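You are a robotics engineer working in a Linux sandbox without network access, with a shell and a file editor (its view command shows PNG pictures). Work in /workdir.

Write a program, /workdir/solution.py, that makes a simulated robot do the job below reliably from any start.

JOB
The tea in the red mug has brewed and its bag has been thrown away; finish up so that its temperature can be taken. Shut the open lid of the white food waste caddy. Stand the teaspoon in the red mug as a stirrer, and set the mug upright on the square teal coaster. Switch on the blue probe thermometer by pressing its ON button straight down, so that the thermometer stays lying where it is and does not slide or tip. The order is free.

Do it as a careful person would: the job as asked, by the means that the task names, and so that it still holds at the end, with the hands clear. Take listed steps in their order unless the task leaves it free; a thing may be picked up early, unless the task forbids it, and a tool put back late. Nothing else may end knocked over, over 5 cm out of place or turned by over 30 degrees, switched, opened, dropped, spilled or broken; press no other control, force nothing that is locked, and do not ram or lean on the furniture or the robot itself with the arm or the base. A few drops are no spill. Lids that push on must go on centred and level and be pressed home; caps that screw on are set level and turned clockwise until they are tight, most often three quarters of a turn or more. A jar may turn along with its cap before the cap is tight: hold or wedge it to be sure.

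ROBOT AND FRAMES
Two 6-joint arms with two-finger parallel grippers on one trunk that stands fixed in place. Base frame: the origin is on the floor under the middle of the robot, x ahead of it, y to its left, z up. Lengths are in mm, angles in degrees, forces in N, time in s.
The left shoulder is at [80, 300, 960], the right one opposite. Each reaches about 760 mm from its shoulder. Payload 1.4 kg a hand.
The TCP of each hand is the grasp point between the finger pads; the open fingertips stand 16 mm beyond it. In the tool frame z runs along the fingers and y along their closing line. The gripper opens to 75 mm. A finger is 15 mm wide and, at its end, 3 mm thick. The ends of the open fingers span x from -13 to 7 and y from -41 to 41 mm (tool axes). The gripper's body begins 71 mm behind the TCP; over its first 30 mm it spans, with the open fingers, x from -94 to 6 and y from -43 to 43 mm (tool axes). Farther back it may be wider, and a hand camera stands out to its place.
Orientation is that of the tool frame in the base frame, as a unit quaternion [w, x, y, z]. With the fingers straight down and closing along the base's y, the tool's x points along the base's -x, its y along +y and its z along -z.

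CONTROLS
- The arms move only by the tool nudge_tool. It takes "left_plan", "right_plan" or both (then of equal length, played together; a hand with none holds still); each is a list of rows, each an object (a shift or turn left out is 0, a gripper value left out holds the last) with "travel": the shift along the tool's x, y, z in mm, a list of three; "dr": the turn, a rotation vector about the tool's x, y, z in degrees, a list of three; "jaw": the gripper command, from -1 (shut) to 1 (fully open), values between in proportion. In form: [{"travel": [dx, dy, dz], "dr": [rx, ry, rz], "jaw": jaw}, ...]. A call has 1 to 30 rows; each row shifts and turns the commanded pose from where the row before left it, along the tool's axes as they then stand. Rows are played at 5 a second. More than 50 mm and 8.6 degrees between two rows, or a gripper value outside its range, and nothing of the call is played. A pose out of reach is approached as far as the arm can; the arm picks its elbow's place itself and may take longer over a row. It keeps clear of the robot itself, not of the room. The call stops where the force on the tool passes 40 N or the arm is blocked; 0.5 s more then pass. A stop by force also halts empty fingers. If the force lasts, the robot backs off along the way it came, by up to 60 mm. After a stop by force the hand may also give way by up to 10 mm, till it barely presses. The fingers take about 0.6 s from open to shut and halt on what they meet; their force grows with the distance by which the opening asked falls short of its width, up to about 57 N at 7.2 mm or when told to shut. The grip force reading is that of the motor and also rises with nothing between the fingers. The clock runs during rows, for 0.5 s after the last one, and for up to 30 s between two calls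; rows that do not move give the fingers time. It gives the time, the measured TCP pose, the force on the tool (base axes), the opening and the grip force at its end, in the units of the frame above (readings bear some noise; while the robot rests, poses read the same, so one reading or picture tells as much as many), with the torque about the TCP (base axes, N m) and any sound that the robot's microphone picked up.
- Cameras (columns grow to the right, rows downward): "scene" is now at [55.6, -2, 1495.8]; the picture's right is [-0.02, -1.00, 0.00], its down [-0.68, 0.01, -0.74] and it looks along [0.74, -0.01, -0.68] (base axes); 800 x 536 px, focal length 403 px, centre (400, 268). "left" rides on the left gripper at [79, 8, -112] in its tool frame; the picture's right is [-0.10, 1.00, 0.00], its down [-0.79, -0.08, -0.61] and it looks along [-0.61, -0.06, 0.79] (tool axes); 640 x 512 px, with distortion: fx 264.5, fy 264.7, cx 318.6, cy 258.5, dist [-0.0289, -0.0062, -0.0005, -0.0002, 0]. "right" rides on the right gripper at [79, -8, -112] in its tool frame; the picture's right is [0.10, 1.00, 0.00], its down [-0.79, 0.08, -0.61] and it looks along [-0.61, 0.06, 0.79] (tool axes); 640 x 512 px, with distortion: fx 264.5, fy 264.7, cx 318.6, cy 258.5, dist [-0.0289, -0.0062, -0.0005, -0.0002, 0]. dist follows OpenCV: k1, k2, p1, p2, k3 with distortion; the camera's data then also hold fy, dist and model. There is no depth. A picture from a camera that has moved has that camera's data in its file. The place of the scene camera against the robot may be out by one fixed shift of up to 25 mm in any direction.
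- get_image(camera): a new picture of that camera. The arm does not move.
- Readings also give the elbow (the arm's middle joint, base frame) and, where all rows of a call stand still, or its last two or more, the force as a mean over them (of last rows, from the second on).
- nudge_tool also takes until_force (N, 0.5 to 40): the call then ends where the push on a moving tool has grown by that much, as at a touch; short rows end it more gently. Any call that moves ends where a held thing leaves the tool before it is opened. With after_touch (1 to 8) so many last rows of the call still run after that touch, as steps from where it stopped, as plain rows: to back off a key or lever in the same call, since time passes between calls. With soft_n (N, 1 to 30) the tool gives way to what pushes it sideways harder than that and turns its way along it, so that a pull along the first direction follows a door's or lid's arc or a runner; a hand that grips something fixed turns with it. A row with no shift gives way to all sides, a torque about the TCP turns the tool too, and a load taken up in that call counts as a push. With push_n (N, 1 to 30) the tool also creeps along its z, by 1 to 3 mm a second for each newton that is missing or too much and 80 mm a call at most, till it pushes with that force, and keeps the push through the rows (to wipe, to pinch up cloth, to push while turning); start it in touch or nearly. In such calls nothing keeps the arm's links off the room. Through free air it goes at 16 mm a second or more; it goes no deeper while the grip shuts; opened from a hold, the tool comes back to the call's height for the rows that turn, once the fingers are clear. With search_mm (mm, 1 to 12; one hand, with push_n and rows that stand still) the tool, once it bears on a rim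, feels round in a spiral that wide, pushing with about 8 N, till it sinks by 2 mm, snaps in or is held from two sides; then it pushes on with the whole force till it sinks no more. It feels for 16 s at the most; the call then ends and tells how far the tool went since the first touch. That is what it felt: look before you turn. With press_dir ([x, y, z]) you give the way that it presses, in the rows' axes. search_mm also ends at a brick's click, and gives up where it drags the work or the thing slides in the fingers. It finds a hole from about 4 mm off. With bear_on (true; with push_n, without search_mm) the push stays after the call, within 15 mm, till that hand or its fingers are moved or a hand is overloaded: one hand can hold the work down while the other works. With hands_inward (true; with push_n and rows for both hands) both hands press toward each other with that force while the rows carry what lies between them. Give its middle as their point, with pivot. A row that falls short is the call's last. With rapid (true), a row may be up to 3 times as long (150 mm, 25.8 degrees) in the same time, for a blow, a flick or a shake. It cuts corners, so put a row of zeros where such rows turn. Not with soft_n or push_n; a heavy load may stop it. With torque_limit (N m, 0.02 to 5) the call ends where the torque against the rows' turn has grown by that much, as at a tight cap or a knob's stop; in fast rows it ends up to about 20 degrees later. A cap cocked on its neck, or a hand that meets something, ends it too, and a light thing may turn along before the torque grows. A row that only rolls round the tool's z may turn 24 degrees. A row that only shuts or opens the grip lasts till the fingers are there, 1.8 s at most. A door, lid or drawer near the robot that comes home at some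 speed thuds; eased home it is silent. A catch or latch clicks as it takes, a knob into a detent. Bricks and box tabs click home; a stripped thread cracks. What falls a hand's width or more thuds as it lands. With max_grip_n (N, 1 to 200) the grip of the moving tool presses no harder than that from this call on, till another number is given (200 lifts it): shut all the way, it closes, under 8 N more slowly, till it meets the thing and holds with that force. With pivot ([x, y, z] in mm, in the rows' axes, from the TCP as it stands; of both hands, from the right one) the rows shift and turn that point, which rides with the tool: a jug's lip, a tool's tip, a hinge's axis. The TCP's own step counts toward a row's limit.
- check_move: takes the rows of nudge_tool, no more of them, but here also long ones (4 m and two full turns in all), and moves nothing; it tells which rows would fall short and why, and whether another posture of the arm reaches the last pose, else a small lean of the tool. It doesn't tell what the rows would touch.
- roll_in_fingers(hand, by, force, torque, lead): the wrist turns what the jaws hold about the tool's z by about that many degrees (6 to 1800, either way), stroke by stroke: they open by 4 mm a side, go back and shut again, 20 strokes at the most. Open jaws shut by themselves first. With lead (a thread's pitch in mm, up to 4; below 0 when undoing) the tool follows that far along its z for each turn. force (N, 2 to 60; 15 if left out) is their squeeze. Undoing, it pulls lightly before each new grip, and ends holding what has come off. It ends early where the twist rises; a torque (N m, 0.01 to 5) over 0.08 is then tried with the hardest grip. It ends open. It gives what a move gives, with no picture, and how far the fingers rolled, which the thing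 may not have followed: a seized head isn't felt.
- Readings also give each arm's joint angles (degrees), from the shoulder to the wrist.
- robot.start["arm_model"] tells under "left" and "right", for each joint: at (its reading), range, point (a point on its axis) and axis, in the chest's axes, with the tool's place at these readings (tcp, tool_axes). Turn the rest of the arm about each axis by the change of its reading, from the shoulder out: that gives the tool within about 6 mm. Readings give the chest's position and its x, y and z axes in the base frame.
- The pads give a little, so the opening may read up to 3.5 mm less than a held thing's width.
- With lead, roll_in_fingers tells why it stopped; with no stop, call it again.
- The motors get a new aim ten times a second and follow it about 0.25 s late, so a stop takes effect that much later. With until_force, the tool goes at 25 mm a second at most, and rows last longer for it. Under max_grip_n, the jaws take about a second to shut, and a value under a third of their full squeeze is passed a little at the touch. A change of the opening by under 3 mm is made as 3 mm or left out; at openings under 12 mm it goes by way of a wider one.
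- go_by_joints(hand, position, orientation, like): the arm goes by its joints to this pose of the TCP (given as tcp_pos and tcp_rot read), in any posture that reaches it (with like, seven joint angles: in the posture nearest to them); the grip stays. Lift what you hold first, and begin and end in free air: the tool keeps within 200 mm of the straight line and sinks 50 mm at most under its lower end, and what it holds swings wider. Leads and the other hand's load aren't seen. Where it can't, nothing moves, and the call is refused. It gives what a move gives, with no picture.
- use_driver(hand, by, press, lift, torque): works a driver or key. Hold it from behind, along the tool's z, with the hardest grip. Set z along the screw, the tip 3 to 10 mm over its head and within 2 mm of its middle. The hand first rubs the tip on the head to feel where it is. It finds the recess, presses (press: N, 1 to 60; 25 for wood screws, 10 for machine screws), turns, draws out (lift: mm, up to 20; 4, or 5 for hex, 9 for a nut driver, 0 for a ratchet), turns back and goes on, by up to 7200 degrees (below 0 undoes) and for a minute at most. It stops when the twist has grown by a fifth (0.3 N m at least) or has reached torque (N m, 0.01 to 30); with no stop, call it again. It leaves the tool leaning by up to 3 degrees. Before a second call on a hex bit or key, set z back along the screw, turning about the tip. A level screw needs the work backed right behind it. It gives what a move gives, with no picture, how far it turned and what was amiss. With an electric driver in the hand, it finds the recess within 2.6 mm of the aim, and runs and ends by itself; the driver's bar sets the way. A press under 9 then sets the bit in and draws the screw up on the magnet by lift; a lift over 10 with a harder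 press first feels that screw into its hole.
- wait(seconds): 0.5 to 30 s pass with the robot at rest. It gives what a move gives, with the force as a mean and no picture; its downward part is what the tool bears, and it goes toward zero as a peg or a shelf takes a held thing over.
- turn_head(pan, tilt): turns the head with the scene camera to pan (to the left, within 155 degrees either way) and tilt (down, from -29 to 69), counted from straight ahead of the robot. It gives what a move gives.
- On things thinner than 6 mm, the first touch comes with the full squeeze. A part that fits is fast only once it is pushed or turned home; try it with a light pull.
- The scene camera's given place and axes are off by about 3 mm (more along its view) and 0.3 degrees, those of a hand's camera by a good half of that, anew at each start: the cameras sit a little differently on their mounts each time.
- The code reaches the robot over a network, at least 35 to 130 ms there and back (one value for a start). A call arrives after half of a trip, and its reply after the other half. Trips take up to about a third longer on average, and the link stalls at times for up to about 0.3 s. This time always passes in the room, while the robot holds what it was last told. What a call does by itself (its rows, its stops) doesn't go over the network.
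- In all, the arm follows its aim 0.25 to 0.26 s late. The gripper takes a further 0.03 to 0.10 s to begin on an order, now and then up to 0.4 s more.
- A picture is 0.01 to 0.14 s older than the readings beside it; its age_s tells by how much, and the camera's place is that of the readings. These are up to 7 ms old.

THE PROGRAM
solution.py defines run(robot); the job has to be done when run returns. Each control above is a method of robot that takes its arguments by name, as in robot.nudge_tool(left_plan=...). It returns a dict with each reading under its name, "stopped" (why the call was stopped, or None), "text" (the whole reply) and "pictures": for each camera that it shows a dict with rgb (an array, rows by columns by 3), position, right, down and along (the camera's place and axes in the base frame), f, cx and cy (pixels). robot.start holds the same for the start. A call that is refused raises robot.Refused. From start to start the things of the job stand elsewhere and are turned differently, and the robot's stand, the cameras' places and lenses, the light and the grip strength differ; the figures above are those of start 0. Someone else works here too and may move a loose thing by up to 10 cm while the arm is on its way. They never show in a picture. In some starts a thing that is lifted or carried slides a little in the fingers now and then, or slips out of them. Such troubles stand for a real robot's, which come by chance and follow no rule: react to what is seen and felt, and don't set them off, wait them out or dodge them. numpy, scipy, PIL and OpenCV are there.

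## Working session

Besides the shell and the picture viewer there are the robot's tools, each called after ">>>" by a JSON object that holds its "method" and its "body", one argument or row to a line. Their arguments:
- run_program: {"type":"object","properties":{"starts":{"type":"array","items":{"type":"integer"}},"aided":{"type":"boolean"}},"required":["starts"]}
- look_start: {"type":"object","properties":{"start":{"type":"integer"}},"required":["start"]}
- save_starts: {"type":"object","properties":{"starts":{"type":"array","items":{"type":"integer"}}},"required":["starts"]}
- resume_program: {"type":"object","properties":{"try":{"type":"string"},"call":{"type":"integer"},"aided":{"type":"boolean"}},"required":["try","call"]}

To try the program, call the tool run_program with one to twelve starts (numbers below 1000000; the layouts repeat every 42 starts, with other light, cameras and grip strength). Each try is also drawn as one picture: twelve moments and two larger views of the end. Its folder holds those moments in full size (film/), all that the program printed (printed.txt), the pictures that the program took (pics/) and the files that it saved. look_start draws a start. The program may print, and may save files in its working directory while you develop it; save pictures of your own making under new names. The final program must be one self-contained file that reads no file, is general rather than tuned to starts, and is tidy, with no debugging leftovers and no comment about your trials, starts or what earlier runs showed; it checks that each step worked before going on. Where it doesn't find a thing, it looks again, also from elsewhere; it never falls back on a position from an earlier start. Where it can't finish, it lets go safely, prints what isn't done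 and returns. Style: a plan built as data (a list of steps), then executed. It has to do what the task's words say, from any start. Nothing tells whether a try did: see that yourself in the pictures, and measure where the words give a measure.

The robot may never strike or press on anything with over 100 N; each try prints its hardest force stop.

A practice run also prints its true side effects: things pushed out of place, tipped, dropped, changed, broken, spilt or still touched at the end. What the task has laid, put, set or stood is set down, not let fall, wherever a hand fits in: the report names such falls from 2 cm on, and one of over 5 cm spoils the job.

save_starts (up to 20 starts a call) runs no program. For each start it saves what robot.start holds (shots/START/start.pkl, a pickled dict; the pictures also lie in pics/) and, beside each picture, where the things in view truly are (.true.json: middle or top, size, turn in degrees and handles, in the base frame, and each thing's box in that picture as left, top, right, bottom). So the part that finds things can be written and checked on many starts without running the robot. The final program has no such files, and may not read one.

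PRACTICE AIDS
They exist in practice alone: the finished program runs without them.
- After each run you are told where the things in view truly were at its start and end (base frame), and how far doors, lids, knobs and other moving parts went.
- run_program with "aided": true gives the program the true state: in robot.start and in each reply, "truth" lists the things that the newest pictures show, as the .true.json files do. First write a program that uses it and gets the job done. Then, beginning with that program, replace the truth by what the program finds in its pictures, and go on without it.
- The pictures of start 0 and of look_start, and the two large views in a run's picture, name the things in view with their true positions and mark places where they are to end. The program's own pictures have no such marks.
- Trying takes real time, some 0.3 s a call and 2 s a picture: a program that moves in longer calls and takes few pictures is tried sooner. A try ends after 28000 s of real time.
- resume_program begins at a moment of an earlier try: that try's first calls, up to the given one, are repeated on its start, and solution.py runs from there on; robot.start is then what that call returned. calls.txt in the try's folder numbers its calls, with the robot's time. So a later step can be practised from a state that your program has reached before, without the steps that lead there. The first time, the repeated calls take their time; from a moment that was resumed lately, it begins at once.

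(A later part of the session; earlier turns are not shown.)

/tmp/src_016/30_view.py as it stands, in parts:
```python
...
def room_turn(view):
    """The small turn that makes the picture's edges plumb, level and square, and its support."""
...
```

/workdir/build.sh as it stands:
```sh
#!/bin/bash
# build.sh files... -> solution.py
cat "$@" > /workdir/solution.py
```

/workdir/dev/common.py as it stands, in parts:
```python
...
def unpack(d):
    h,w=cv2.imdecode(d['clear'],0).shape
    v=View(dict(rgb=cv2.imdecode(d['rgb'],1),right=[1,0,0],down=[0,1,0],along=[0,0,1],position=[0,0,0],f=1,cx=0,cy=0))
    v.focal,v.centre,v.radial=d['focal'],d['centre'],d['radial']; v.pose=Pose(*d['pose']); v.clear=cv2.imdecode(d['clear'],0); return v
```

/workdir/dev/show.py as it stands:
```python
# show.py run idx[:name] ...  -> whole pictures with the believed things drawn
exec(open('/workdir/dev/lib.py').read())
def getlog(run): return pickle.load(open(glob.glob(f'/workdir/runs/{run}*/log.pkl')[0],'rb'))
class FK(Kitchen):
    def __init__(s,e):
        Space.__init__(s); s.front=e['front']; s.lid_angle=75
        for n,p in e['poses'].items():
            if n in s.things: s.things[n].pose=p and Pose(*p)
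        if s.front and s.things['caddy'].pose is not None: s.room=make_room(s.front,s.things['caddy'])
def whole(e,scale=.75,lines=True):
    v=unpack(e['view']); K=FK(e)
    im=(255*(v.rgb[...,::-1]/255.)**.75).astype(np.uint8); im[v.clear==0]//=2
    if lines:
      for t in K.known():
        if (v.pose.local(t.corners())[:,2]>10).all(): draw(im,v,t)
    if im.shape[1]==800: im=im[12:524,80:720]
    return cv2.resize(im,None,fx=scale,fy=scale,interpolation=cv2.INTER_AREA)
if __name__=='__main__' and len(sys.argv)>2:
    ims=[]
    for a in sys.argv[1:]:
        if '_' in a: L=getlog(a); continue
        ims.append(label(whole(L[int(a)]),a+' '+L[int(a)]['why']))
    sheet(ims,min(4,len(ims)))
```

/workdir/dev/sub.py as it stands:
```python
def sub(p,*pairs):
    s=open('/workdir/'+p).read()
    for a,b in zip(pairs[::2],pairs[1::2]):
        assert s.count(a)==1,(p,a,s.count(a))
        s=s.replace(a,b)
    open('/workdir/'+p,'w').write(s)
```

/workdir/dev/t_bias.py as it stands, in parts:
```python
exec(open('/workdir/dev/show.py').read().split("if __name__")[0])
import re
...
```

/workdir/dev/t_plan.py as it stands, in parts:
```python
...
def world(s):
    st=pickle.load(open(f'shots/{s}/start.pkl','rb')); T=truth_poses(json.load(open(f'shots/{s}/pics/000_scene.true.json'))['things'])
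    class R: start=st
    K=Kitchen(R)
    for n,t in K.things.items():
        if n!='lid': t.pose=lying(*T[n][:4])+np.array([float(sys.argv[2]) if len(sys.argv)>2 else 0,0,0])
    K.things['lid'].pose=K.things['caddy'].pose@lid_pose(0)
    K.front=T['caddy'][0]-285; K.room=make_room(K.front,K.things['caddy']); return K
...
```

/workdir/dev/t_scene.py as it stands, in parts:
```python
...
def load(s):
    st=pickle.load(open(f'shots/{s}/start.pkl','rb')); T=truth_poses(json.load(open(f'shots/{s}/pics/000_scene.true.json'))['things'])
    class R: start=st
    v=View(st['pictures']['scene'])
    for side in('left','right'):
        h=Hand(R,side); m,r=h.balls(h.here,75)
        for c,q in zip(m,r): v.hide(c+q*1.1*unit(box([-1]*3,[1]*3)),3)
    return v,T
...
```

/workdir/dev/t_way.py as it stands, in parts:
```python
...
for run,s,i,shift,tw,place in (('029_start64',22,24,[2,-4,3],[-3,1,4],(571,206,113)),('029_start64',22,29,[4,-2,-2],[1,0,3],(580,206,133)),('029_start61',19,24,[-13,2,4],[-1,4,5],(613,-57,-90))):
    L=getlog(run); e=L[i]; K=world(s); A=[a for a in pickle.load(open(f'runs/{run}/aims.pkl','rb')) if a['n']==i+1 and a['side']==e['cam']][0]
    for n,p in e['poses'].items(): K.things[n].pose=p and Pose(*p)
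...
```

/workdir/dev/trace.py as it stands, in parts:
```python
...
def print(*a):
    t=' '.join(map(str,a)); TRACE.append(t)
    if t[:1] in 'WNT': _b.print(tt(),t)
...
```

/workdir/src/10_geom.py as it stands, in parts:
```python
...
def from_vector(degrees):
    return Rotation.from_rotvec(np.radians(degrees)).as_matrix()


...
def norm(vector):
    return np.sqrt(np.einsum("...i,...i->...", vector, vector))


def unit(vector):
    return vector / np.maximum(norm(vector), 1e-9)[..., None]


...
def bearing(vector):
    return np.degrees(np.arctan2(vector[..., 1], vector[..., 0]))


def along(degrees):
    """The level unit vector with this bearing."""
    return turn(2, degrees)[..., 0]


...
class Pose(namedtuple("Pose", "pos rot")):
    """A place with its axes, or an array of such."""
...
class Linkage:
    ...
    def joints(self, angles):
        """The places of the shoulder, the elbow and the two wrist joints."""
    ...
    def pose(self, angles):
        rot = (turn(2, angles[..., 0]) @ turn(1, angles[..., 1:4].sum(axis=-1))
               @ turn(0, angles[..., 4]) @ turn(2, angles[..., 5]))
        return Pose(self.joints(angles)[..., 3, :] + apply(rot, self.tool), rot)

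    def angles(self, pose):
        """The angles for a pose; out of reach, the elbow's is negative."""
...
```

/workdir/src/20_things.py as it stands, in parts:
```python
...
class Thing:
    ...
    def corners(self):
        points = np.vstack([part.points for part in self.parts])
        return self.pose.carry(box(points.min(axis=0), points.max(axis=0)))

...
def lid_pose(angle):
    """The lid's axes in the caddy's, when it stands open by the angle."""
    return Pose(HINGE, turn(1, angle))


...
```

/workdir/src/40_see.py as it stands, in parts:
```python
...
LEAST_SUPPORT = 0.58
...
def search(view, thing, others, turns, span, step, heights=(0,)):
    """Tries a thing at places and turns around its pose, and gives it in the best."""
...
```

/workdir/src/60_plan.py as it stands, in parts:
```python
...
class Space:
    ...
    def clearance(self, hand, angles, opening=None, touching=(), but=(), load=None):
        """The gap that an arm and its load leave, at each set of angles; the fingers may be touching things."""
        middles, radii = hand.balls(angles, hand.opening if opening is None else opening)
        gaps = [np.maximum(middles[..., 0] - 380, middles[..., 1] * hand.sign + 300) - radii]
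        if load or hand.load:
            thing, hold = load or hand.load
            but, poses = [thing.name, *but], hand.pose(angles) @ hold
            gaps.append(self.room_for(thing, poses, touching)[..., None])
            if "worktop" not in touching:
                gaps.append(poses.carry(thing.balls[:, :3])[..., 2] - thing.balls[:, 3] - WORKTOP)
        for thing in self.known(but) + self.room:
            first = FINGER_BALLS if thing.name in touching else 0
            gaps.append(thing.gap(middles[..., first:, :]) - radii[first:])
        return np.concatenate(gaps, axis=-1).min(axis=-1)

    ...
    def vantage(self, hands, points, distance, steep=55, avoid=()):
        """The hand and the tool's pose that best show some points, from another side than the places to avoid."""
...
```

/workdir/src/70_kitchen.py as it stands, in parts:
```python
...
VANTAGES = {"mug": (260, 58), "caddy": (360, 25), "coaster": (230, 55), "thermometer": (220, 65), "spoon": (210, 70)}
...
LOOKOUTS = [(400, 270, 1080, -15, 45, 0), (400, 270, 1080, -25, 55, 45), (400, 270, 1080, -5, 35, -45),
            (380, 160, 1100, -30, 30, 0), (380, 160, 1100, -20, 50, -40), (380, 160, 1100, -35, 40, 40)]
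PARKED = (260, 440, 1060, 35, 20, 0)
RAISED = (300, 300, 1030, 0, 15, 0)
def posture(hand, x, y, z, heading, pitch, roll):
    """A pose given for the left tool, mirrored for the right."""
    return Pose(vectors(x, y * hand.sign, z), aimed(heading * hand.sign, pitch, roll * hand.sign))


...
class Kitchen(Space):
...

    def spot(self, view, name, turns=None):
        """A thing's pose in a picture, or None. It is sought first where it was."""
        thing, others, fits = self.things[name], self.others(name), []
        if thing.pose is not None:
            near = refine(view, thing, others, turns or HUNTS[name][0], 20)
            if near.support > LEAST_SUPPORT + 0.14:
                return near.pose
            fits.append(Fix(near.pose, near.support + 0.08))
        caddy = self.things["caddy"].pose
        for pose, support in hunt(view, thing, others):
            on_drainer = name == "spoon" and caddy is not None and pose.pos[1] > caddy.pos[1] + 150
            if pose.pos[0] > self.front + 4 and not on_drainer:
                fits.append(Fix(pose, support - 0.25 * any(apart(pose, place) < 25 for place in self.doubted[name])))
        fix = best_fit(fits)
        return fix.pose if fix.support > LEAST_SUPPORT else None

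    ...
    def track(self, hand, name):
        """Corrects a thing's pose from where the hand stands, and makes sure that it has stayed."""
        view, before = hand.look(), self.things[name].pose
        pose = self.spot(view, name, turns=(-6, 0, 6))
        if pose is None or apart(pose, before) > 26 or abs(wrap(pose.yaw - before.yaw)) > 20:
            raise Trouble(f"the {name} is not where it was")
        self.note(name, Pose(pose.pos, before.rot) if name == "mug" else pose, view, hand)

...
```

```bash
cd /workdir && cut -c1-180 runs/030_start55/trace.txt | head -48; grep -h align runs/030*/trace.txt; python dev/show.py 030_start55 0 1 2 3 13 14 15 43
```

```text
  30 align [-4.6 22.8  1.4] [array([0.3, 2.2, 1. ]), array([ 0.4, -5.5, -1.2])] [array([-1.8, -0.8, -5.4]), array([1.7, 0.2, 1.5])]
  72   #13 inspect caddy l sup 0.87 dz -11 moved 33 err [-17, 25, 0] yaw -7 tilt 0/0
  83   #14 inspect caddy r sup 0.90 dz 4 moved 35 err [3, -4, 0] yaw -0 tilt 0/0
While trying to shut the caddy's lid: cannot get a close view of the caddy
 129   #20 inspect caddy r sup 0.87 dz -1 moved 3 err [5, -2, 0] yaw 1 tilt 0/0
 129   lid 74.7 sup 0.69 true 75.0
 129 EASIEST ['lid', 'caddy'] left p90
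 143   #21 lid track 0.78 [-11.1   4.9  10. ]
 154   heard thud
 172   #23 inspect caddy l sup 0.88 dz 2 moved 23 err [-8, 18, 0] yaw -1 tilt 0/0
 172   lid 0.7 sup 0.82 true -0.0
 184   #25 inspect spoon l sup 0.97 dz 11 moved 6 err [-1, 4, 0] yaw 0 tilt 0/0
 194   #27 inspect coaster r sup 1.00 dz -3 moved 2 err [3, -2, 0] yaw -0 tilt 0/0
 196   #28 inspect mug r sup 0.87 dz 4 moved 2 err [2, 0, 0] yaw -2 tilt 0/0
 196   handle err [2, 0, 0] yaw -1 tilt 0/0
 196 MOVE mug right at [-28. -20.  78.] p50 open 32 lifts True -> [ 581. -248.  906.] yaw 60 p50 final True e56/77
 204   #29 track mug r sup 0.86 dz -1 moved 3 err [3, -3, 0] yaw -1 tilt 0/0
 213   #30 hold w 9.6 sup 0.97 shift [ 4. -4.  1.] turn [-3. -2. -1.] z 920 err [6, -1, 5] yaw 0 tilt 5/2
 219   #31 hold w 9.4 sup 0.93 shift [ 1. -1.  1.] turn [-1. -2. -1.] z 925 err [5, -3, 6] yaw -1 tilt 3/2
 241   #34 inspect mug r sup 0.77 dz 1 moved 3 err [1, -4, 0] yaw -1 tilt 0/0
 241   #34 mug_is_on_coaster coaster S sup 0.99 dz -4 moved 2 err [1, -5, 0] yaw -0 tilt 0/0
 252   #36 inspect spoon l sup 0.99 dz 3 moved 1 err [-2, 3, 0] yaw -0 tilt 0/0
 252 MOVE spoon left at [-49.   0.  16.] p28 open 30 lifts True -> [ 429. -104.  900.] yaw -104 p28 final False e73/42
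 261   #37 track spoon l sup 0.95 dz 1 moved 3 err [1, 4, 0] yaw 0 tilt 0/0
 274   #38 hold w 11.5 sup 0.98 shift [ 3. -1.  2.] turn [-0. -4. -0.] z 930 err [2, 4, -2] yaw 0 tilt 4/1
 279   #39 hold w 11.5 sup 0.98 shift [ 0. -0.  0.] turn [ 0.  0. -0.] z 929 err [0, 2, 4] yaw -0 tilt 1/4
 300   #42 inspect spoon r sup 0.99 dz 2 moved 3 err [0, -1, 0] yaw -0 tilt 0/0
 300 MOVE spoon right at [-45.  -0.  16.] p10 open 30 lifts True -> [ 596. -253.  974.] yaw 160 p84 final True e47/101
 306   #43 track spoon r sup 0.65 dz -6 moved 15 err [-61, 46, 0] yaw -2 tilt 0/0
While trying to stand the teaspoon in the mug: the fingers did not get hold of the spoon
 326   #44 glance spoon S sup 0.85 dz 1 moved 80 err [4, -1, 0] yaw -0 tilt 0/0
 334   #45 inspect spoon r sup 0.99 dz 5 moved 4 err [0, -2, 0] yaw -0 tilt 0/0
 334 MOVE spoon right at [-42.  -0.  16.] p20 open 30 lifts True -> [ 595. -240.  970.] yaw -140 p86 final True e49/99
 338   #46 track spoon r sup 0.93 dz -0 moved 1 err [1, -3, 0] yaw 1 tilt 0/0
 349   #47 hold w 11.0 sup 0.89 shift [-0. -0.  1.] turn [-0.  0.  0.] z 929 err [2, -4, 0] yaw -0 tilt 0/1
 354   #48 hold w 11.0 sup 0.77 shift [-0. -0. -1.] turn [-1. -0.  0.] z 1073 err [4, -4, 58] yaw 2 tilt 66/66
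 373   #52 stirrer lining 0
 381   #53 inspect mug r sup 0.76 dz -0 moved 0 err [1, -4, 0] yaw -0 tilt 0/0
 381   #53 stirrer lining 173
 392   #55 inspect thermometer r sup 0.98 dz -3 moved 2 err [1, -2, 0] yaw 0 tilt 0/0
 392 EASIEST ['thermometer', 'worktop'] right p8
 399   #56 track thermometer r sup 0.92 dz 0 moved 1 err [2, -3, 0] yaw 0 tilt 0/0
 409   heard click
 409    at -3.0 [-1.4  0.6 -3.2] 3.0 err [2, -3, 0] yaw 0 tilt 0/0
 410    at -6.0 [-1.6  0.6 -3.8] 3.0 err [2, -3, 0] yaw 0 tilt 0/0
 413 PRESSED right p8 -6.0
The job is done.
{'name': 'probe thermometer button', 'centre': [453.0, -252.0, 918.0], 'handles': [[453.0, -252.0, 921.0]], 'moves': 'slides', 'axis': [0.0, 0.0, -1.0], 'now': -0.0, 'shut_open': [
  31 align [ -9.1 -12.9   5.2] [array([1.1, 3.2, 4. ]), array([ 0.1, -1.3,  4.5])] [array([-3.1, -0.7,  0.6]), array([-0.8,  1.1,  2.5])]
  30 align [  8.1 -11.5   0.2] [array([-2.1,  2.6, -2.8]), array([ 0.8, -1. , -0.6])] [array([ 1.2, -0.1, -0.2]), array([-1.1,  0.6, -4.2])]
  31 align [ 4.1 12.5  6.7] [array([ 2.8,  0.1, -3.3]), array([-3.8, -1.7,  1.2])] [array([-1.1, -0.1, -0.2]), array([-1.1, -0.3, -0.3])]
  31 align [-18.1   6.5   1.8] [array([ 0.4,  4.6, -6.7]), array([ 1.4, -7.2,  0.2])] [array([ 3.7,  1.1, -3.6]), array([ 1.1, -3. ,  1.1])]
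  30 align [17.5 -4.   5.1] [array([-2.5,  1.9,  1.7]), array([ 0.5, -1.2,  0.7])] [array([-2.8,  1. , -1.5]), array([-0.9,  2. , -0.3])]
  30 align [-4.6 22.8  1.4] [array([0.3, 2.2, 1. ]), array([ 0.4, -5.5, -1.2])] [array([-1.8, -0.8, -5.4]), array([1.7, 0.2, 1.5])]
  31 align [12.3 -5.9  0.6] [array([-1.6,  4.8, -2.3]), array([ 0. , -3.2,  0.1])] [array([ 1.5, -2.2, -1.1]), array([-0.4, -0.2, -2.5])]
  30 align [ 4.6 15.6  6.1] [array([-1.4,  2.2, -4.7]), array([ 0.7, -4.9, -4.7])] [array([2.5, 0.1, 1.9]), array([ 1.5, -0.1, -0.2])]
  30 align [-14.    3.6   6.2] [array([ 1. ,  2.8, -0.1]), array([ 0.6, -3.6,  3.8])] [array([-0.5, -1.9,  1.4]), array([-1.2,  0.3,  1.9])]
  35 align [-11.3 -17.6   3.8] [array([-0.9,  4.8,  4.5]), array([ 2.6, -2. ,  3.7])] [array([-2.6, -0.2, -1. ]), array([-1.5, -1.4, -1.5])]
  31 align [-9.9 -8.5 -0.6] [array([2.5, 1.7, 3.8]), array([-1. , -0.4, -7.8])] [array([-3.1,  2.2,  1.5]), array([ 5.2,  1.9, -1.5])]
  31 align [ 3.6 18.4  1.4] [array([-0.7, -0.1, -0.3]), array([ 0.1, -1.9,  0.3])] [array([-2.1,  0.3,  1.3]), array([ 0.5,  0.9, -2.9])]
```

View /tmp/s.png

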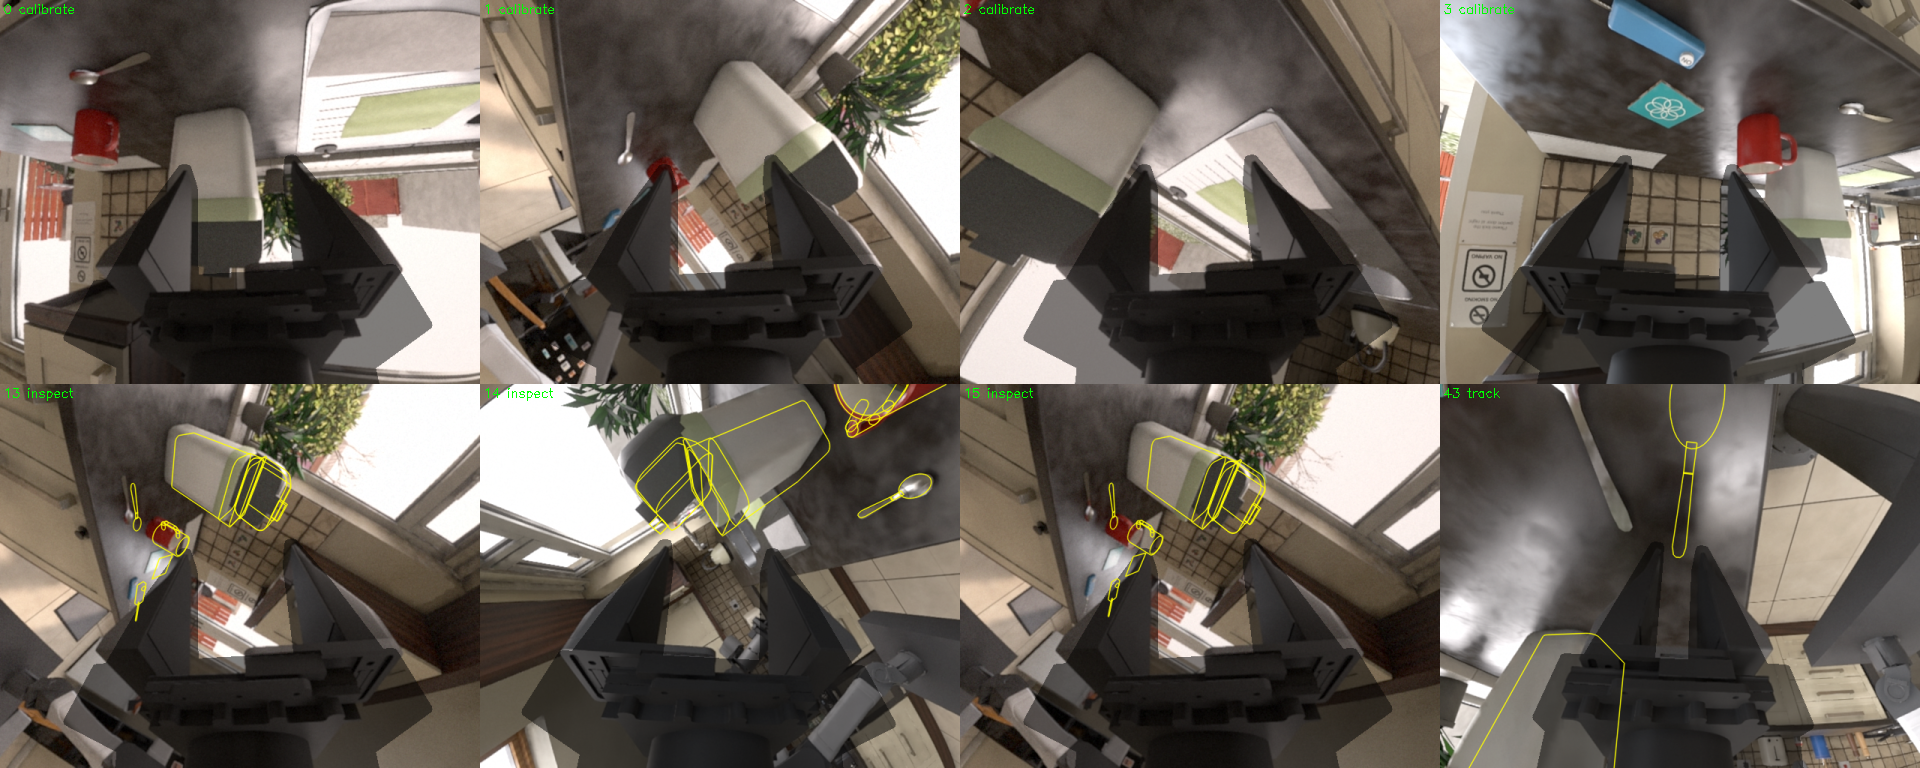

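```bash
cd /workdir && cat dev/t_bias.py | head -30; cat > dev/t_turn.py <<'E'
exec(open('/workdir/dev/show.py').read().split("if __name__")[0])
from multiprocessing import Pool
def one(p):
    L=pickle.load(open(p,'rb')); run=p.split('/')[-2]; out=[]
    A=pickle.load(open(p.replace('log.pkl','aims.pkl'),'rb'))
    for i,e in enumerate(L):
        if e['cam']=='scene': continue
        v=unpack(e['view']); t=time.time(); tw,sup=room_turn(v); t=time.time()-t
        a=[a for a in A if a['side']==e['cam'] and a['n']<=i][-1]
        r=dict(run=run,i=i,cam=e['cam'],why=e['why'],name=e['name'],here=e['here'],tw=tw,sup=sup,t=t,tool=e['tool'],errors=a['errors'],offset=a['offset'],load=e['load'],aim=a['aims'][-1],campose=tuple(v.pose))
        if e['why']=='inspect' and e['name'] in e['T']:
            K=FK(e); K.doubted={n:[] for n in K.things}; T=e['T'][e['name']]; es=[]
            for fix in (0,1):
                if fix:
                    w=np.array(e['tool'][0])-Pose(*e['tool']).rot[:,2]*190
                    v.pose=Pose(w+from_vector(tw)@(v.pose.pos-w),from_vector(tw)@v.pose.rot)
                p=K.spot(v,e['name']); es.append(None if p is None else p.pos-[T[0],T[1],T[3]])
            r['es']=es
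        out.append(r)
    return out
R=sum(Pool(2).map(one,sorted(glob.glob('/workdir/runs/03*/log.pkl')+glob.glob('/workdir/runs/029*/log.pkl'))),[])
pickle.dump(R,open('/tmp/turns.pkl','wb'))
E
time python dev/t_turn.py; python - <<'E'
import pickle,numpy as np
np.set_printoptions(precision=1,suppress=True,linewidth=200)
R=pickle.load(open('/tmp/turns.pkl','rb'))
print(np.mean([r['t'] for r in R]))
for r in R:
    if r['run']=='030_start55' and r['cam']=='left': print(r['i'],r['why'],r['name'],r['here'].round(),r['tw'],'%.0f'%r['sup'],r.get('es'))
for n in ('caddy','mug','coaster','spoon','thermometer'):
    X=[r for r in R if r['name']==n and 'es' in r and r['es'][0] is not None and r['es'][1] is not None]
    G=[r for r in X if r['sup']>8]
    print(n,len(X),len(G))
    for k in (0,1):
        E=np.array([r['es'][k] for r in G]); print('  ',k,'mean',E.mean(0),'sd',E.std(0),'p90',np.percentile(np.linalg.norm(E,axis=1),[50,90,100]))
E
```

```text
exec(open('/workdir/dev/show.py').read().split("if __name__")[0])
import re
R=[]
for d in sorted(sum([glob.glob(f'runs/{a}*') for a in sys.argv[1:]],[])):
    try: L=pickle.load(open(d+'/log.pkl','rb'))
    except OSError: continue
    seen=set()
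    for l in open((glob.glob(d+'/trace.txt')+[d+'/printed.txt'])[0]):
        m=re.search(r'#(\d+) (inspect|track) (\w+) ([lr]) sup (\S+) dz (\S+) moved \S+ err \[(-?\d+), (-?\d+)',l)
        if not m or m[3]=='caddy': continue
        e=L[int(m[1])]; err=np.array([float(m[7]),float(m[8]),0]); key=(m[2],m[3],m[4],tuple((e['here']/5).round()))
        if norm(err)>25 or key in seen: continue
        seen.add(key); a=e['here']; v=Pose(*e['view']['pose']); T=e['T'][m[3]]; s=np.array([T[0],T[1],T[3]])-v.pos
        R.append((d[5:],m[2],m[3],m[4],err@along(a[0]),err@along(a[0]+90)*(1 if m[4]=='l' else -1),norm((e['tool'][0]-[80,300*(1 if m[4]=='l' else -1),0])[:2]),e['tool'][0][2],*a,norm(s),err[0],err[1]))
pickle.dump(R,open('/tmp/R.pkl','wb'))
for why in('inspect','track'):
  for n in('mug','coaster','spoon','thermometer'):
    for h in 'lr':
        X=np.array([r[4:] for r in R if r[1:4]==(why,n,h)])
        if len(X): print(why,n,h,len(X),'rad %.1f±%.1f tan(out) %.1f±%.1f reach %.0f z %.0f | x %.1f y %.1f'%(X[:,0].mean(),X[:,0].std(),X[:,1].mean(),X[:,1].std(),X[:,2].mean(),X[:,3].mean(),X[:,-2].mean(),X[:,-1].mean()))
# within-run regression
X=np.array([r[4:] for r in R]); g=np.array([r[0]+r[3] for r in R]); sg=np.array([1 if r[3]=='l' else -1 for r in R])
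F=np.c_[X[:,2]/100,X[:,3]/100,X[:,4]*sg/30,X[:,5:8].sum(1)/30,X[:,8]*sg/30,X[:,9]*sg/30,X[:,10]/100]; Y=X[:,:2].copy()
for k in set(g): F[g==k]-=F[g==k].mean(0); Y[g==k]-=Y[g==k].mean(0)
c=np.linalg.lstsq(F,Y,rcond=None)[0]; print('reach z head pitch yaw roll dist\n',c.T,Y.std(0),(Y-F@c).std(0),len(Y))
0.05853195265195096
0 calibrate None [ -2. -13.  88.  61.   9.  10.] [-3.1 -0.8  4.3] 72 None
1 calibrate None [ -2. -24. 104.  48.  19.  59.] [-3.7  0.1  3.4] 86 None
2 calibrate None [  2.  -6.  80.  72.   4. -40.] [-2.5 -1.8  4.7] 76 None
13 inspect caddy [ 34. -51.  80.  91.  43.  87.] [-1.7 -1.6 -0.5] 81 [array([-17.3,  25. , -10.8]), array([1.5, 2.5, 4.7])]
15 inspect caddy [ 110.  -34.   83.  185.   51. -144.] [-4.5 -4.2  1.2] 85 [None, array([-2.2,  2.6, 14.2])]
18 inspect caddy [ 115.  -34.   84.  188.   47. -139.] [-4.4 -4.2  1.4] 90 [None, array([-2.9,  3.4, 14.7])]
21 pull_lid None [-20.  19.  52.  22. -15.   5.] [ 0.4  0.2 -0. ] 108 None
23 inspect caddy [ -8. -55.  86.  81.   5.  67.] [-1.8 -0.9 -0.4] 95 [array([-8.1, 17.9,  1.8]), array([-0.2,  0.7, 13.8])]
25 inspect spoon [-26.  35.  33.  94.   2. -22.] [0.5 0.3 0.3] 85 [array([-1.4,  3.8, 11.5]), array([-3. ,  6.7, 10.7])]
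36 inspect spoon [-22.  25.  56.  81.  -2. -62.] [0.6 0.7 0.2] 63 [array([-2.1,  2.7,  2.5]), array([-5. ,  5.8,  0.6])]
37 track spoon [ -7.  30.  69.  80.  28. -92.] [ 0.6 -0.4  0. ] 54 None
38 check_hold None [ -9.  31.  68.  79.  28. -95.] [ 0.6 -0.4 -0.1] 53 None
39 check_hold None [ -32.   52.   29.   93.   23. -104.] [ 0.9 -0.4  0.1] 55 None
caddy 37 37
   0 mean [ 1.7  3.1 -0.8] sd [4.6 6.8 2.9] p90 [ 6.7 11.6 32.3]
   1 mean [ 4.6 -1.  -0.2] sd [4.6 3.8 4. ] p90 [ 6.3 13.  17. ]
mug 75 75
   0 mean [ 4.3 -3.   0.1] sd [4.3 5.4 2.5] p90 [ 6.9 13.6 21.3]
   1 mean [ 3.7 -3.4 -1.2] sd [3.5 4.7 2.4] p90 [ 6.4 12.4 18.3]
coaster 27 27
   0 mean [ 3.6 -1.2 -1.4] sd [1.9 3.7 1.7] p90 [4.8 9.3 9.9]
   1 mean [ 3.5 -1.2 -2.2] sd [2.6 3.7 1.8] p90 [ 5.2  9.5 10.6]
spoon 60 60
   0 mean [ 5.  -5.4  0.5] sd [19.6 28.3  4. ] p90 [  4.2   8.1 192.2]
   1 mean [ 2.5 -4.7 -0.2] sd [13.5 27.7  4.5] p90 [  5.3   8.5 190. ]
thermometer 17 17
   0 mean [ 2.2 -1.5 -3.1] sd [2.1 2.1 2.1] p90 [5.1 7.5 9. ]
   1 mean [ 3.5 -2.  -3. ] sd [3.  2.8 2.3] p90 [ 6.3  9.8 11.7]
real	2m39.441s
user	5m3.047s
sys	0m1.542s
```

```bash
cd /workdir && python - <<'E'
import sys; sys.argv=['x']
exec(open('/workdir/dev/t_plan.py').read())
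K=world(0); h=K.hands[0]; lk=h.linkage
rad=lambda a:((lk.joints(a)[...,3,:]-lk.base)*along(a[...,0])).sum(-1)
print(lk.links,lk.shoulder,lk.tool,lk.base)
for p in [PARKED,RAISED]+LOOKOUTS: print(p,rad(h.angles(posture(h,*p))).round())
R=pickle.load(open('/tmp/turns.pkl','rb'))
for r in sorted(R,key=lambda r:rad(r['here']))[:28]: print(r['run'],r['i'],r['cam'],r['why'],r['name'],'rad %.0f'%rad(r['here']),r['here'].round(),r['tw'],r.get('es',[0])[0])
lo=[]
for p in sorted(glob.glob('runs/03*/aims.pkl')+glob.glob('runs/029*/aims.pkl')):
    for a in pickle.load(open(p,'rb')):
        r=rad(a['aims']); lo.append((r.min(),r[-1],rad(a['here']),p[5:16],a['why'][-3:]))
for x in [x for x in sorted(lo) if x[0]<min(x[1],x[2])-5][:12]: print(np.round(x[:3]),x[3:])
E
```

```text
[264.  252.3  73.9] 20.000249998437525 [ 44.    0.1 166.3] [ 59.9 300.  959.9]
(260, 440, 1060, 35, 20, 0) 229.0
(300, 300, 1030, 0, 15, 0) 240.0
(400, 270, 1080, -15, 45, 0) 257.0
(400, 270, 1080, -25, 55, 45) 220.0
(400, 270, 1080, -5, 35, -45) 273.0
(380, 160, 1100, -30, 30, 0) 305.0
(380, 160, 1100, -20, 50, -40) 243.0
(380, 160, 1100, -35, 40, 40) 265.0
030_start55 23 left inspect caddy rad 1 [ -8. -55.  86.  81.   5.  67.] [-1.8 -0.9 -0.4] [-8.1 17.9  1.8]
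030_start55 13 left inspect caddy rad 1 [ 34. -51.  80.  91.  43.  87.] [-1.7 -1.6 -0.5] [-17.3  25.  -10.8]
030_start55 15 left inspect caddy rad 3 [ 110.  -34.   83.  185.   51. -144.] [-4.5 -4.2  1.2] None
030_start55 18 left inspect caddy rad 4 [ 115.  -34.   84.  188.   47. -139.] [-4.4 -4.2  1.4] None
030_start54 16 left inspect caddy rad 5 [ 109.  -32.   79.  184.   55. -149.] [-6.8 -1.4 -1.6] None
029_start61 16 left inspect caddy rad 8 [ -0. -53.  83.  75.   4.  65.] [-0.5 -0.9  0.4] [ 4.2 -2.8 -0.2]
030_start54 13 left inspect caddy rad 9 [-15. -52.  83.  82.  -3.  61.] [-0.3 -0.8 -0.1] [-2.8  7.9 -3.4]
029_start61 13 left inspect caddy rad 15 [ -4. -51.  82.  74.   1.  64.] [-0.3 -0.9 -0.1] [ 3.3 -1.1 -5.7]
029_start44 16 left inspect caddy rad 29 [ -4. -51.  86.  72.   9.  61.] [-0.3 -1.   1. ] [ 1.6 -2.7 -0.3]
029_start29 16 left inspect caddy rad 31 [ -9. -50.  85.  74.  -1.  59.] [ 0.1 -0.5 -0.1] [ 8.   1.5 -1.6]
029_start29 13 left inspect caddy rad 31 [-10. -49.  84.  75.  -1.  58.] [ 0.1 -0.5 -0.3] [ 6.2  5.2 -5.4]
029_start44 13 left inspect caddy rad 31 [ -5. -49.  83.  73.   8.  61.] [-0.3 -0.8  0.1] [ 0.6 -2.9 -8.2]
029_start61 137 left inspect caddy rad 155 [ -5. -15.  49.  82.  -0. -26.] [-0.1  0.1  0.6] [ 9.6 -7.3 -0.4]
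030_start85 5 right calibrate None rad 217 [  2. -25. 104.  48. -19. -58.] [-0.5 -1.8  1.9] 0
030_start54 4 right calibrate None rad 217 [  2. -25. 104.  48. -18. -58.] [-1.3 -1.1 -1.1] 0
030_start92 13 left inspect caddy rad 217 [10. -4. 45. 91. 34. 83.] [ 0.1 -0.   0.3] [ 4.6 -1.7 -3.3]
030_start45 4 right calibrate None rad 218 [  2. -25. 104.  47. -18. -58.] [ 1.5 -0.1 -2. ] 0
029_start64 1 left calibrate None rad 218 [ -2. -25. 104.  47.  18.  58.] [-1.5  2.9 -1.9] 0
030_start56 4 right calibrate None rad 218 [  2. -24. 104.  48. -19. -59.] [-1.7 -1.1  2. ] 0
029_start29 1 left calibrate None rad 218 [ -2. -24. 104.  48.  18.  59.] [ 1.6  0.7 -0.4] 0
030_start55 1 left calibrate None rad 218 [ -2. -24. 104.  48.  19.  59.] [-3.7  0.1  3.4] 0
029_start47 1 left calibrate None rad 218 [ -2. -24. 104.  48.  18.  58.] [-1.5 -1.2  2. ] 0
030_start92 4 right calibrate None rad 218 [  2. -24. 104.  48. -19. -59.] [-2.5  4.8  0.5] 0
029_start61 4 right calibrate None rad 218 [  2. -24. 104.  47. -19. -59.] [-2.9 -0.6  0.9] 0
030_start55 4 right calibrate None rad 219 [  2. -24. 104.  47. -19. -59.] [ 1.   2.2 -0.9] 0
030_start92 1 left calibrate None rad 219 [ -2. -24. 104.  47.  19.  59.] [-0.1 -3.6 -2.3] 0
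029_start44 4 right calibrate None rad 219 [  2. -24. 104.  47. -19. -59.] [-0.3  2.1 -0.8] 0
030_start94 4 right calibrate None rad 219 [  2. -24. 104.  47. -19. -59.] [-2.7 -0.3  1.3] 0
[206. 537. 218.] ('029_start61', ['reach', 'travel', 'follow'])
[209. 546. 220.] ('029_start61', ['reach', 'travel', 'follow'])
[220. 234. 313.] ('030_start85', ['calibrate', 'go', 'follow'])
[343. 556. 359.] ('029_start47', ['bring', 'travel', 'follow'])
[381. 388. 452.] ('030_start85', ['shut_lid', 'pull_lid', 'follow'])
[382. 389. 444.] ('030_start58', ['shut_lid', 'pull_lid', 'follow'])
[382. 390. 441.] ('030_start57', ['shut_lid', 'pull_lid', 'follow'])
[385. 398. 413.] ('030_start55', ['reach', 'travel', 'follow'])
[386. 393. 449.] ('030_start48', ['shut_lid', 'pull_lid', 'follow'])
[388. 403. 405.] ('030_start55', ['reach', 'travel', 'follow'])
[388. 396. 447.] ('030_start56', ['shut_lid', 'pull_lid', 'follow'])
[389. 395. 458.] ('029_start47', ['shut_lid', 'pull_lid', 'follow'])
```

```bash
cd /workdir && python - <<'E'
import glob,re,numpy as np
for name in('spoon','mug','thermometer','coaster'):
  for why in ('track','inspect'):
    good,bad=[],[]
    for p in glob.glob('runs/0[123]*/trace.txt'):
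        if int(p[5:8])<16: continue
        for l in open(p):
            m=re.search(rf'{why} {name} \w sup (\S+) dz (\S+) moved (\S+) err \[(-?\d+), (-?\d+).* tilt \d+/(\d+)',l)
            if m and int(m[6])<20: (good if np.hypot(int(m[4]),int(m[5]))<24 else bad).append((float(m[1]),int(m[2]),int(m[3])))
    print(why,name,len(good),'good',sorted(good)[:8],'bad',sorted(bad)[-8:])
E
```

```text
track spoon 93 good [(0.76, 5, 4), (0.78, 0, 2), (0.82, 0, 3), (0.82, 0, 4), (0.82, 0, 6), (0.82, 5, 7), (0.83, -1, 3), (0.83, 4, 5)] bad [(0.65, -6, 15)]
inspect spoon 142 good [(0.88, 4, 3), (0.89, 3, 0), (0.91, 9, 7), (0.92, -5, 8), (0.92, 1, 7), (0.93, -3, 4), (0.93, -2, 2), (0.93, 0, 0)] bad [(0.74, 0, 6)]
track mug 81 good [(0.6, 7, 16), (0.6, 7, 19), (0.65, -8, 2), (0.65, -6, 3), (0.72, 1, 5), (0.73, 3, 5), (0.73, 6, 10), (0.74, -1, 1)] bad []
inspect mug 255 good [(0.66, -2, 0), (0.7, -1, 5), (0.71, -1, 22), (0.72, 3, 13), (0.73, -9, 7), (0.73, -7, 7), (0.73, 0, 2), (0.73, 0, 15)] bad []
track thermometer 44 good [(0.8, 1, 2), (0.84, 0, 3), (0.85, 1, 1), (0.86, 1, 1), (0.86, 2, 1), (0.88, 2, 2), (0.91, 0, 1), (0.92, 0, 1)] bad []
inspect thermometer 44 good [(0.91, -9, 2), (0.93, -1, 3), (0.94, -2, 1), (0.95, -4, 2), (0.95, -4, 3), (0.95, -3, 2), (0.95, -3, 2), (0.95, -1, 1)] bad []
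track coaster 5 good [(0.99, 3, 11), (1.0, 0, 8), (1.0, 2, 10), (1.0, 5, 10), (1.0, 5, 12)] bad []
inspect coaster 76 good [(0.84, -2, 6), (0.84, -1, 8), (0.84, 0, 0), (0.85, 0, 0), (0.85, 0, 0), (0.85, 0, 0), (0.92, -3, 4), (0.95, -2, 8)] bad []
```

```bash
cd /workdir && cat > /tmp/e.py <<'E'
exec(open('/workdir/dev/sub.py').read())
sub('src/60_plan.py','''        gaps = [np.maximum(middles[..., 0] - 380, middles[..., 1] * hand.sign + 300) - radii]
''','''        off_axis = norm((hand.linkage.joints(angles)[..., 3:, :] - hand.linkage.base)[..., :2])
        gaps = [np.maximum(middles[..., 0] - 380, middles[..., 1] * hand.sign + 300) - radii, off_axis - 110]
''','''        """The gap that an arm and its load leave, at each set of angles; the fingers may be touching things."""
''','''        """The gap that an arm and its load leave, at each set of angles; the fingers may be touching things.

        The other arm's corner counts as an obstacle, and so does the arm's upright axis, where it would swing about."""
''')
sub('src/70_kitchen.py','def spot(self, view, name, turns=None):','def spot(self, view, name, turns=None, least=LEAST_SUPPORT):',
 'return fix.pose if fix.support > LEAST_SUPPORT else None','return fix.pose if fix.support > least else None',
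 '''        pose = self.spot(view, name, turns=(-6, 0, 6))
''','''        pose = self.spot(view, name, (-6, 0, 6), 0.8 - 0.03 * self.setbacks if name == "spoon" else LEAST_SUPPORT)
''')
E
python /tmp/e.py; sed -n 7,14p runs/030_start48/trace.txt | cut -c1-150; python - <<'E'
import sys; sys.argv=['x']
exec(open('/workdir/dev/t_plan.py').read())
seen=set()
for s in range(32):
    K=world(s); out=[]
    for lid in (75,0):
        K.things['lid'].pose=K.things['caddy'].pose@lid_pose(lid)
        pts=np.vstack([K.things[p].corners() for p in('caddy','lid')]); av=[]
        for i in range(2):
            h,t=K.vantage(K.hands,pts,*VANTAGES['caddy'],avoid=av); e=(t@h.mount).pos; av.append(e); d=e-pts.mean(0)
            out.append(f"{h.side[0]} d{norm(d):.0f} b{bearing(-d):.0f} el{np.degrees(np.arcsin(unit(d)[2])):.0f}")
    k=tuple(K.things['caddy'].pose.pos[:2].round())
    if k not in seen: print(s,k,out); seen.add(k)
E
python dev/show.py 030_start48 20 21 22 23
```

```text
  98   #16 inspect caddy r sup 0.81 dz -1 moved 1 err [1, 9, 0] yaw 3 tilt 0/0
  98   lid 1.2 sup 0.81 true -0.0
 110   #18 inspect spoon l sup 0.94 dz -1 moved 2 err [1, 0, 0] yaw 1 tilt 0/0
 120   #20 inspect coaster r sup 1.00 dz -3 moved 4 err [4, 0, 0] yaw 0 tilt 0/0
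 123   #21 inspect mug r sup 0.78 dz 1 moved 4 err [8, 3, 0] yaw 61 tilt 0/0
 135   #22 inspect mug l sup 0.87 dz 3 moved 7 err [8, -4, 0] yaw 148 tilt 0/0
 135   handle err [8, -4, 0] yaw 23 tilt 0/0
 135 MOVE mug right at [  0. -34.  89.] p66 open 32 lifts False -> [644. -38. 900.] yaw 22 p66 final False e33/57
0 (np.float64(660.0), np.float64(200.0)) ['r d432 b64 el14', 'l d360 b-30 el20', 'l d432 b-14 el24', 'r d648 b45 el14']
1 (np.float64(660.0), np.float64(300.0)) ['r d648 b69 el14', 'l d360 b-21 el20', 'l d432 b15 el18', 'r d522 b71 el14']
2 (np.float64(710.0), np.float64(150.0)) ['r d432 b59 el14', 'l d522 b-38 el14', 'l d522 b-2 el24', 'l d432 b-54 el24']
3 (np.float64(660.0), np.float64(250.0)) ['r d648 b67 el14', 'l d360 b-26 el20', 'l d432 b-5 el18', 'r d648 b47 el14']
7 (np.float64(710.0), np.float64(250.0)) ['r d648 b64 el14', 'l d360 b-25 el20', 'l d522 b2 el20', 'r d522 b66 el14']
8 (np.float64(660.0), np.float64(100.0)) ['l d522 b-44 el24', 'r d522 b59 el24', 'l d432 b-23 el24', 'r d522 b49 el18']
9 (np.float64(660.0), np.float64(150.0)) ['r d432 b61 el14', 'l d522 b-39 el24', 'l d432 b-18 el24', 'r d522 b63 el24']
11 (np.float64(660.0), np.float64(0.0)) ['l d522 b-52 el24', 'r d522 b52 el24', 'l d432 b-16 el24', 'r d522 b42 el18']
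22 (np.float64(710.0), np.float64(350.0)) ['r d648 b69 el14', 'l d522 b-7 el24', 'l d522 b-2 el20', 'r d648 b50 el14']
29 (np.float64(710.0), np.float64(200.0)) ['r d432 b62 el14', 'l d360 b-30 el20', 'l d522 b2 el24', 'r d432 b78 el14']
```

View /tmp/s.png

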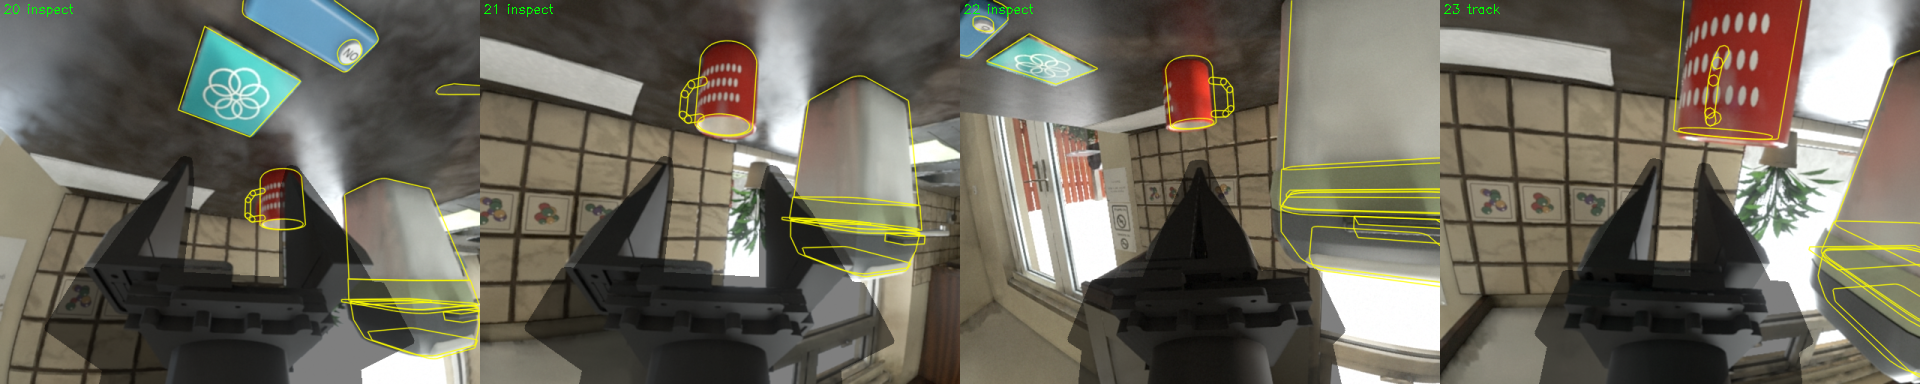

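View /workdir/runs/030_start53/film.png

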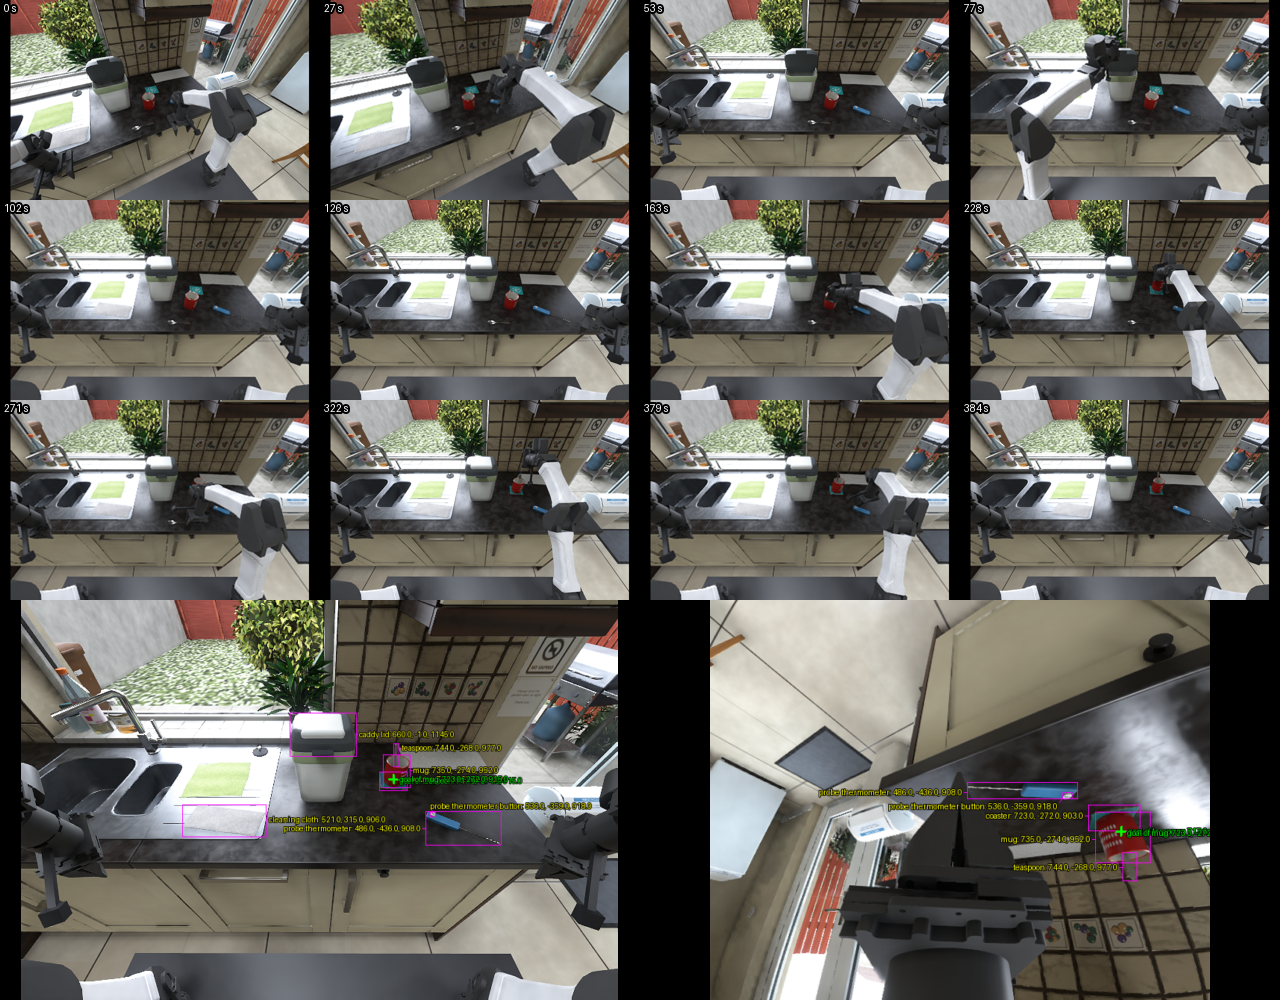

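```bash
cd /workdir && ./build.sh src/*.py && awk 'length>120{print FILENAME":"FNR": "length}' src/*.py; python -m pyflakes solution.py 2>&1 | head; python - <<'E'
import ast,re,collections
s=open('/workdir/solution.py').read(); t=ast.parse(s)
names=[n.name for n in ast.walk(t) if isinstance(n,(ast.FunctionDef,ast.ClassDef))]+[x.id for n in t.body if isinstance(n,ast.Assign) for tt in n.targets for x in ast.walk(tt) if isinstance(x,ast.Name)]
attrs={n.attr for n in ast.walk(t) if isinstance(n,ast.Attribute) and isinstance(n.ctx,ast.Store)}
loads={n.attr for n in ast.walk(t) if isinstance(n,ast.Attribute) and isinstance(n.ctx,ast.Load)}
print([n for n in names if len(re.findall(r'\b'+n+r'\b',s))<2], attrs-loads)
for f in ast.walk(t):
    if isinstance(f,ast.FunctionDef):
        st={n.id for n in ast.walk(f) if isinstance(n,ast.Name) and isinstance(n.ctx,ast.Store)}|{a.arg for a in f.args.args}
        ld={n.id for n in ast.walk(f) if isinstance(n,ast.Name) and isinstance(n.ctx,ast.Load)}
        if st-ld-{'_','self'}: print(f.name,st-ld)
print(len(s.splitlines()))
E
```

```text
src/20_things.py:149: 125
src/40_see.py:39: 122
src/40_see.py:62: 121
src/40_see.py:66: 124
src/80_handling.py:118: 123
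src/90_job.py:277: 122
python3.13: No module named pyflakes
['__matmul__', '__add__'] set()
1750
```

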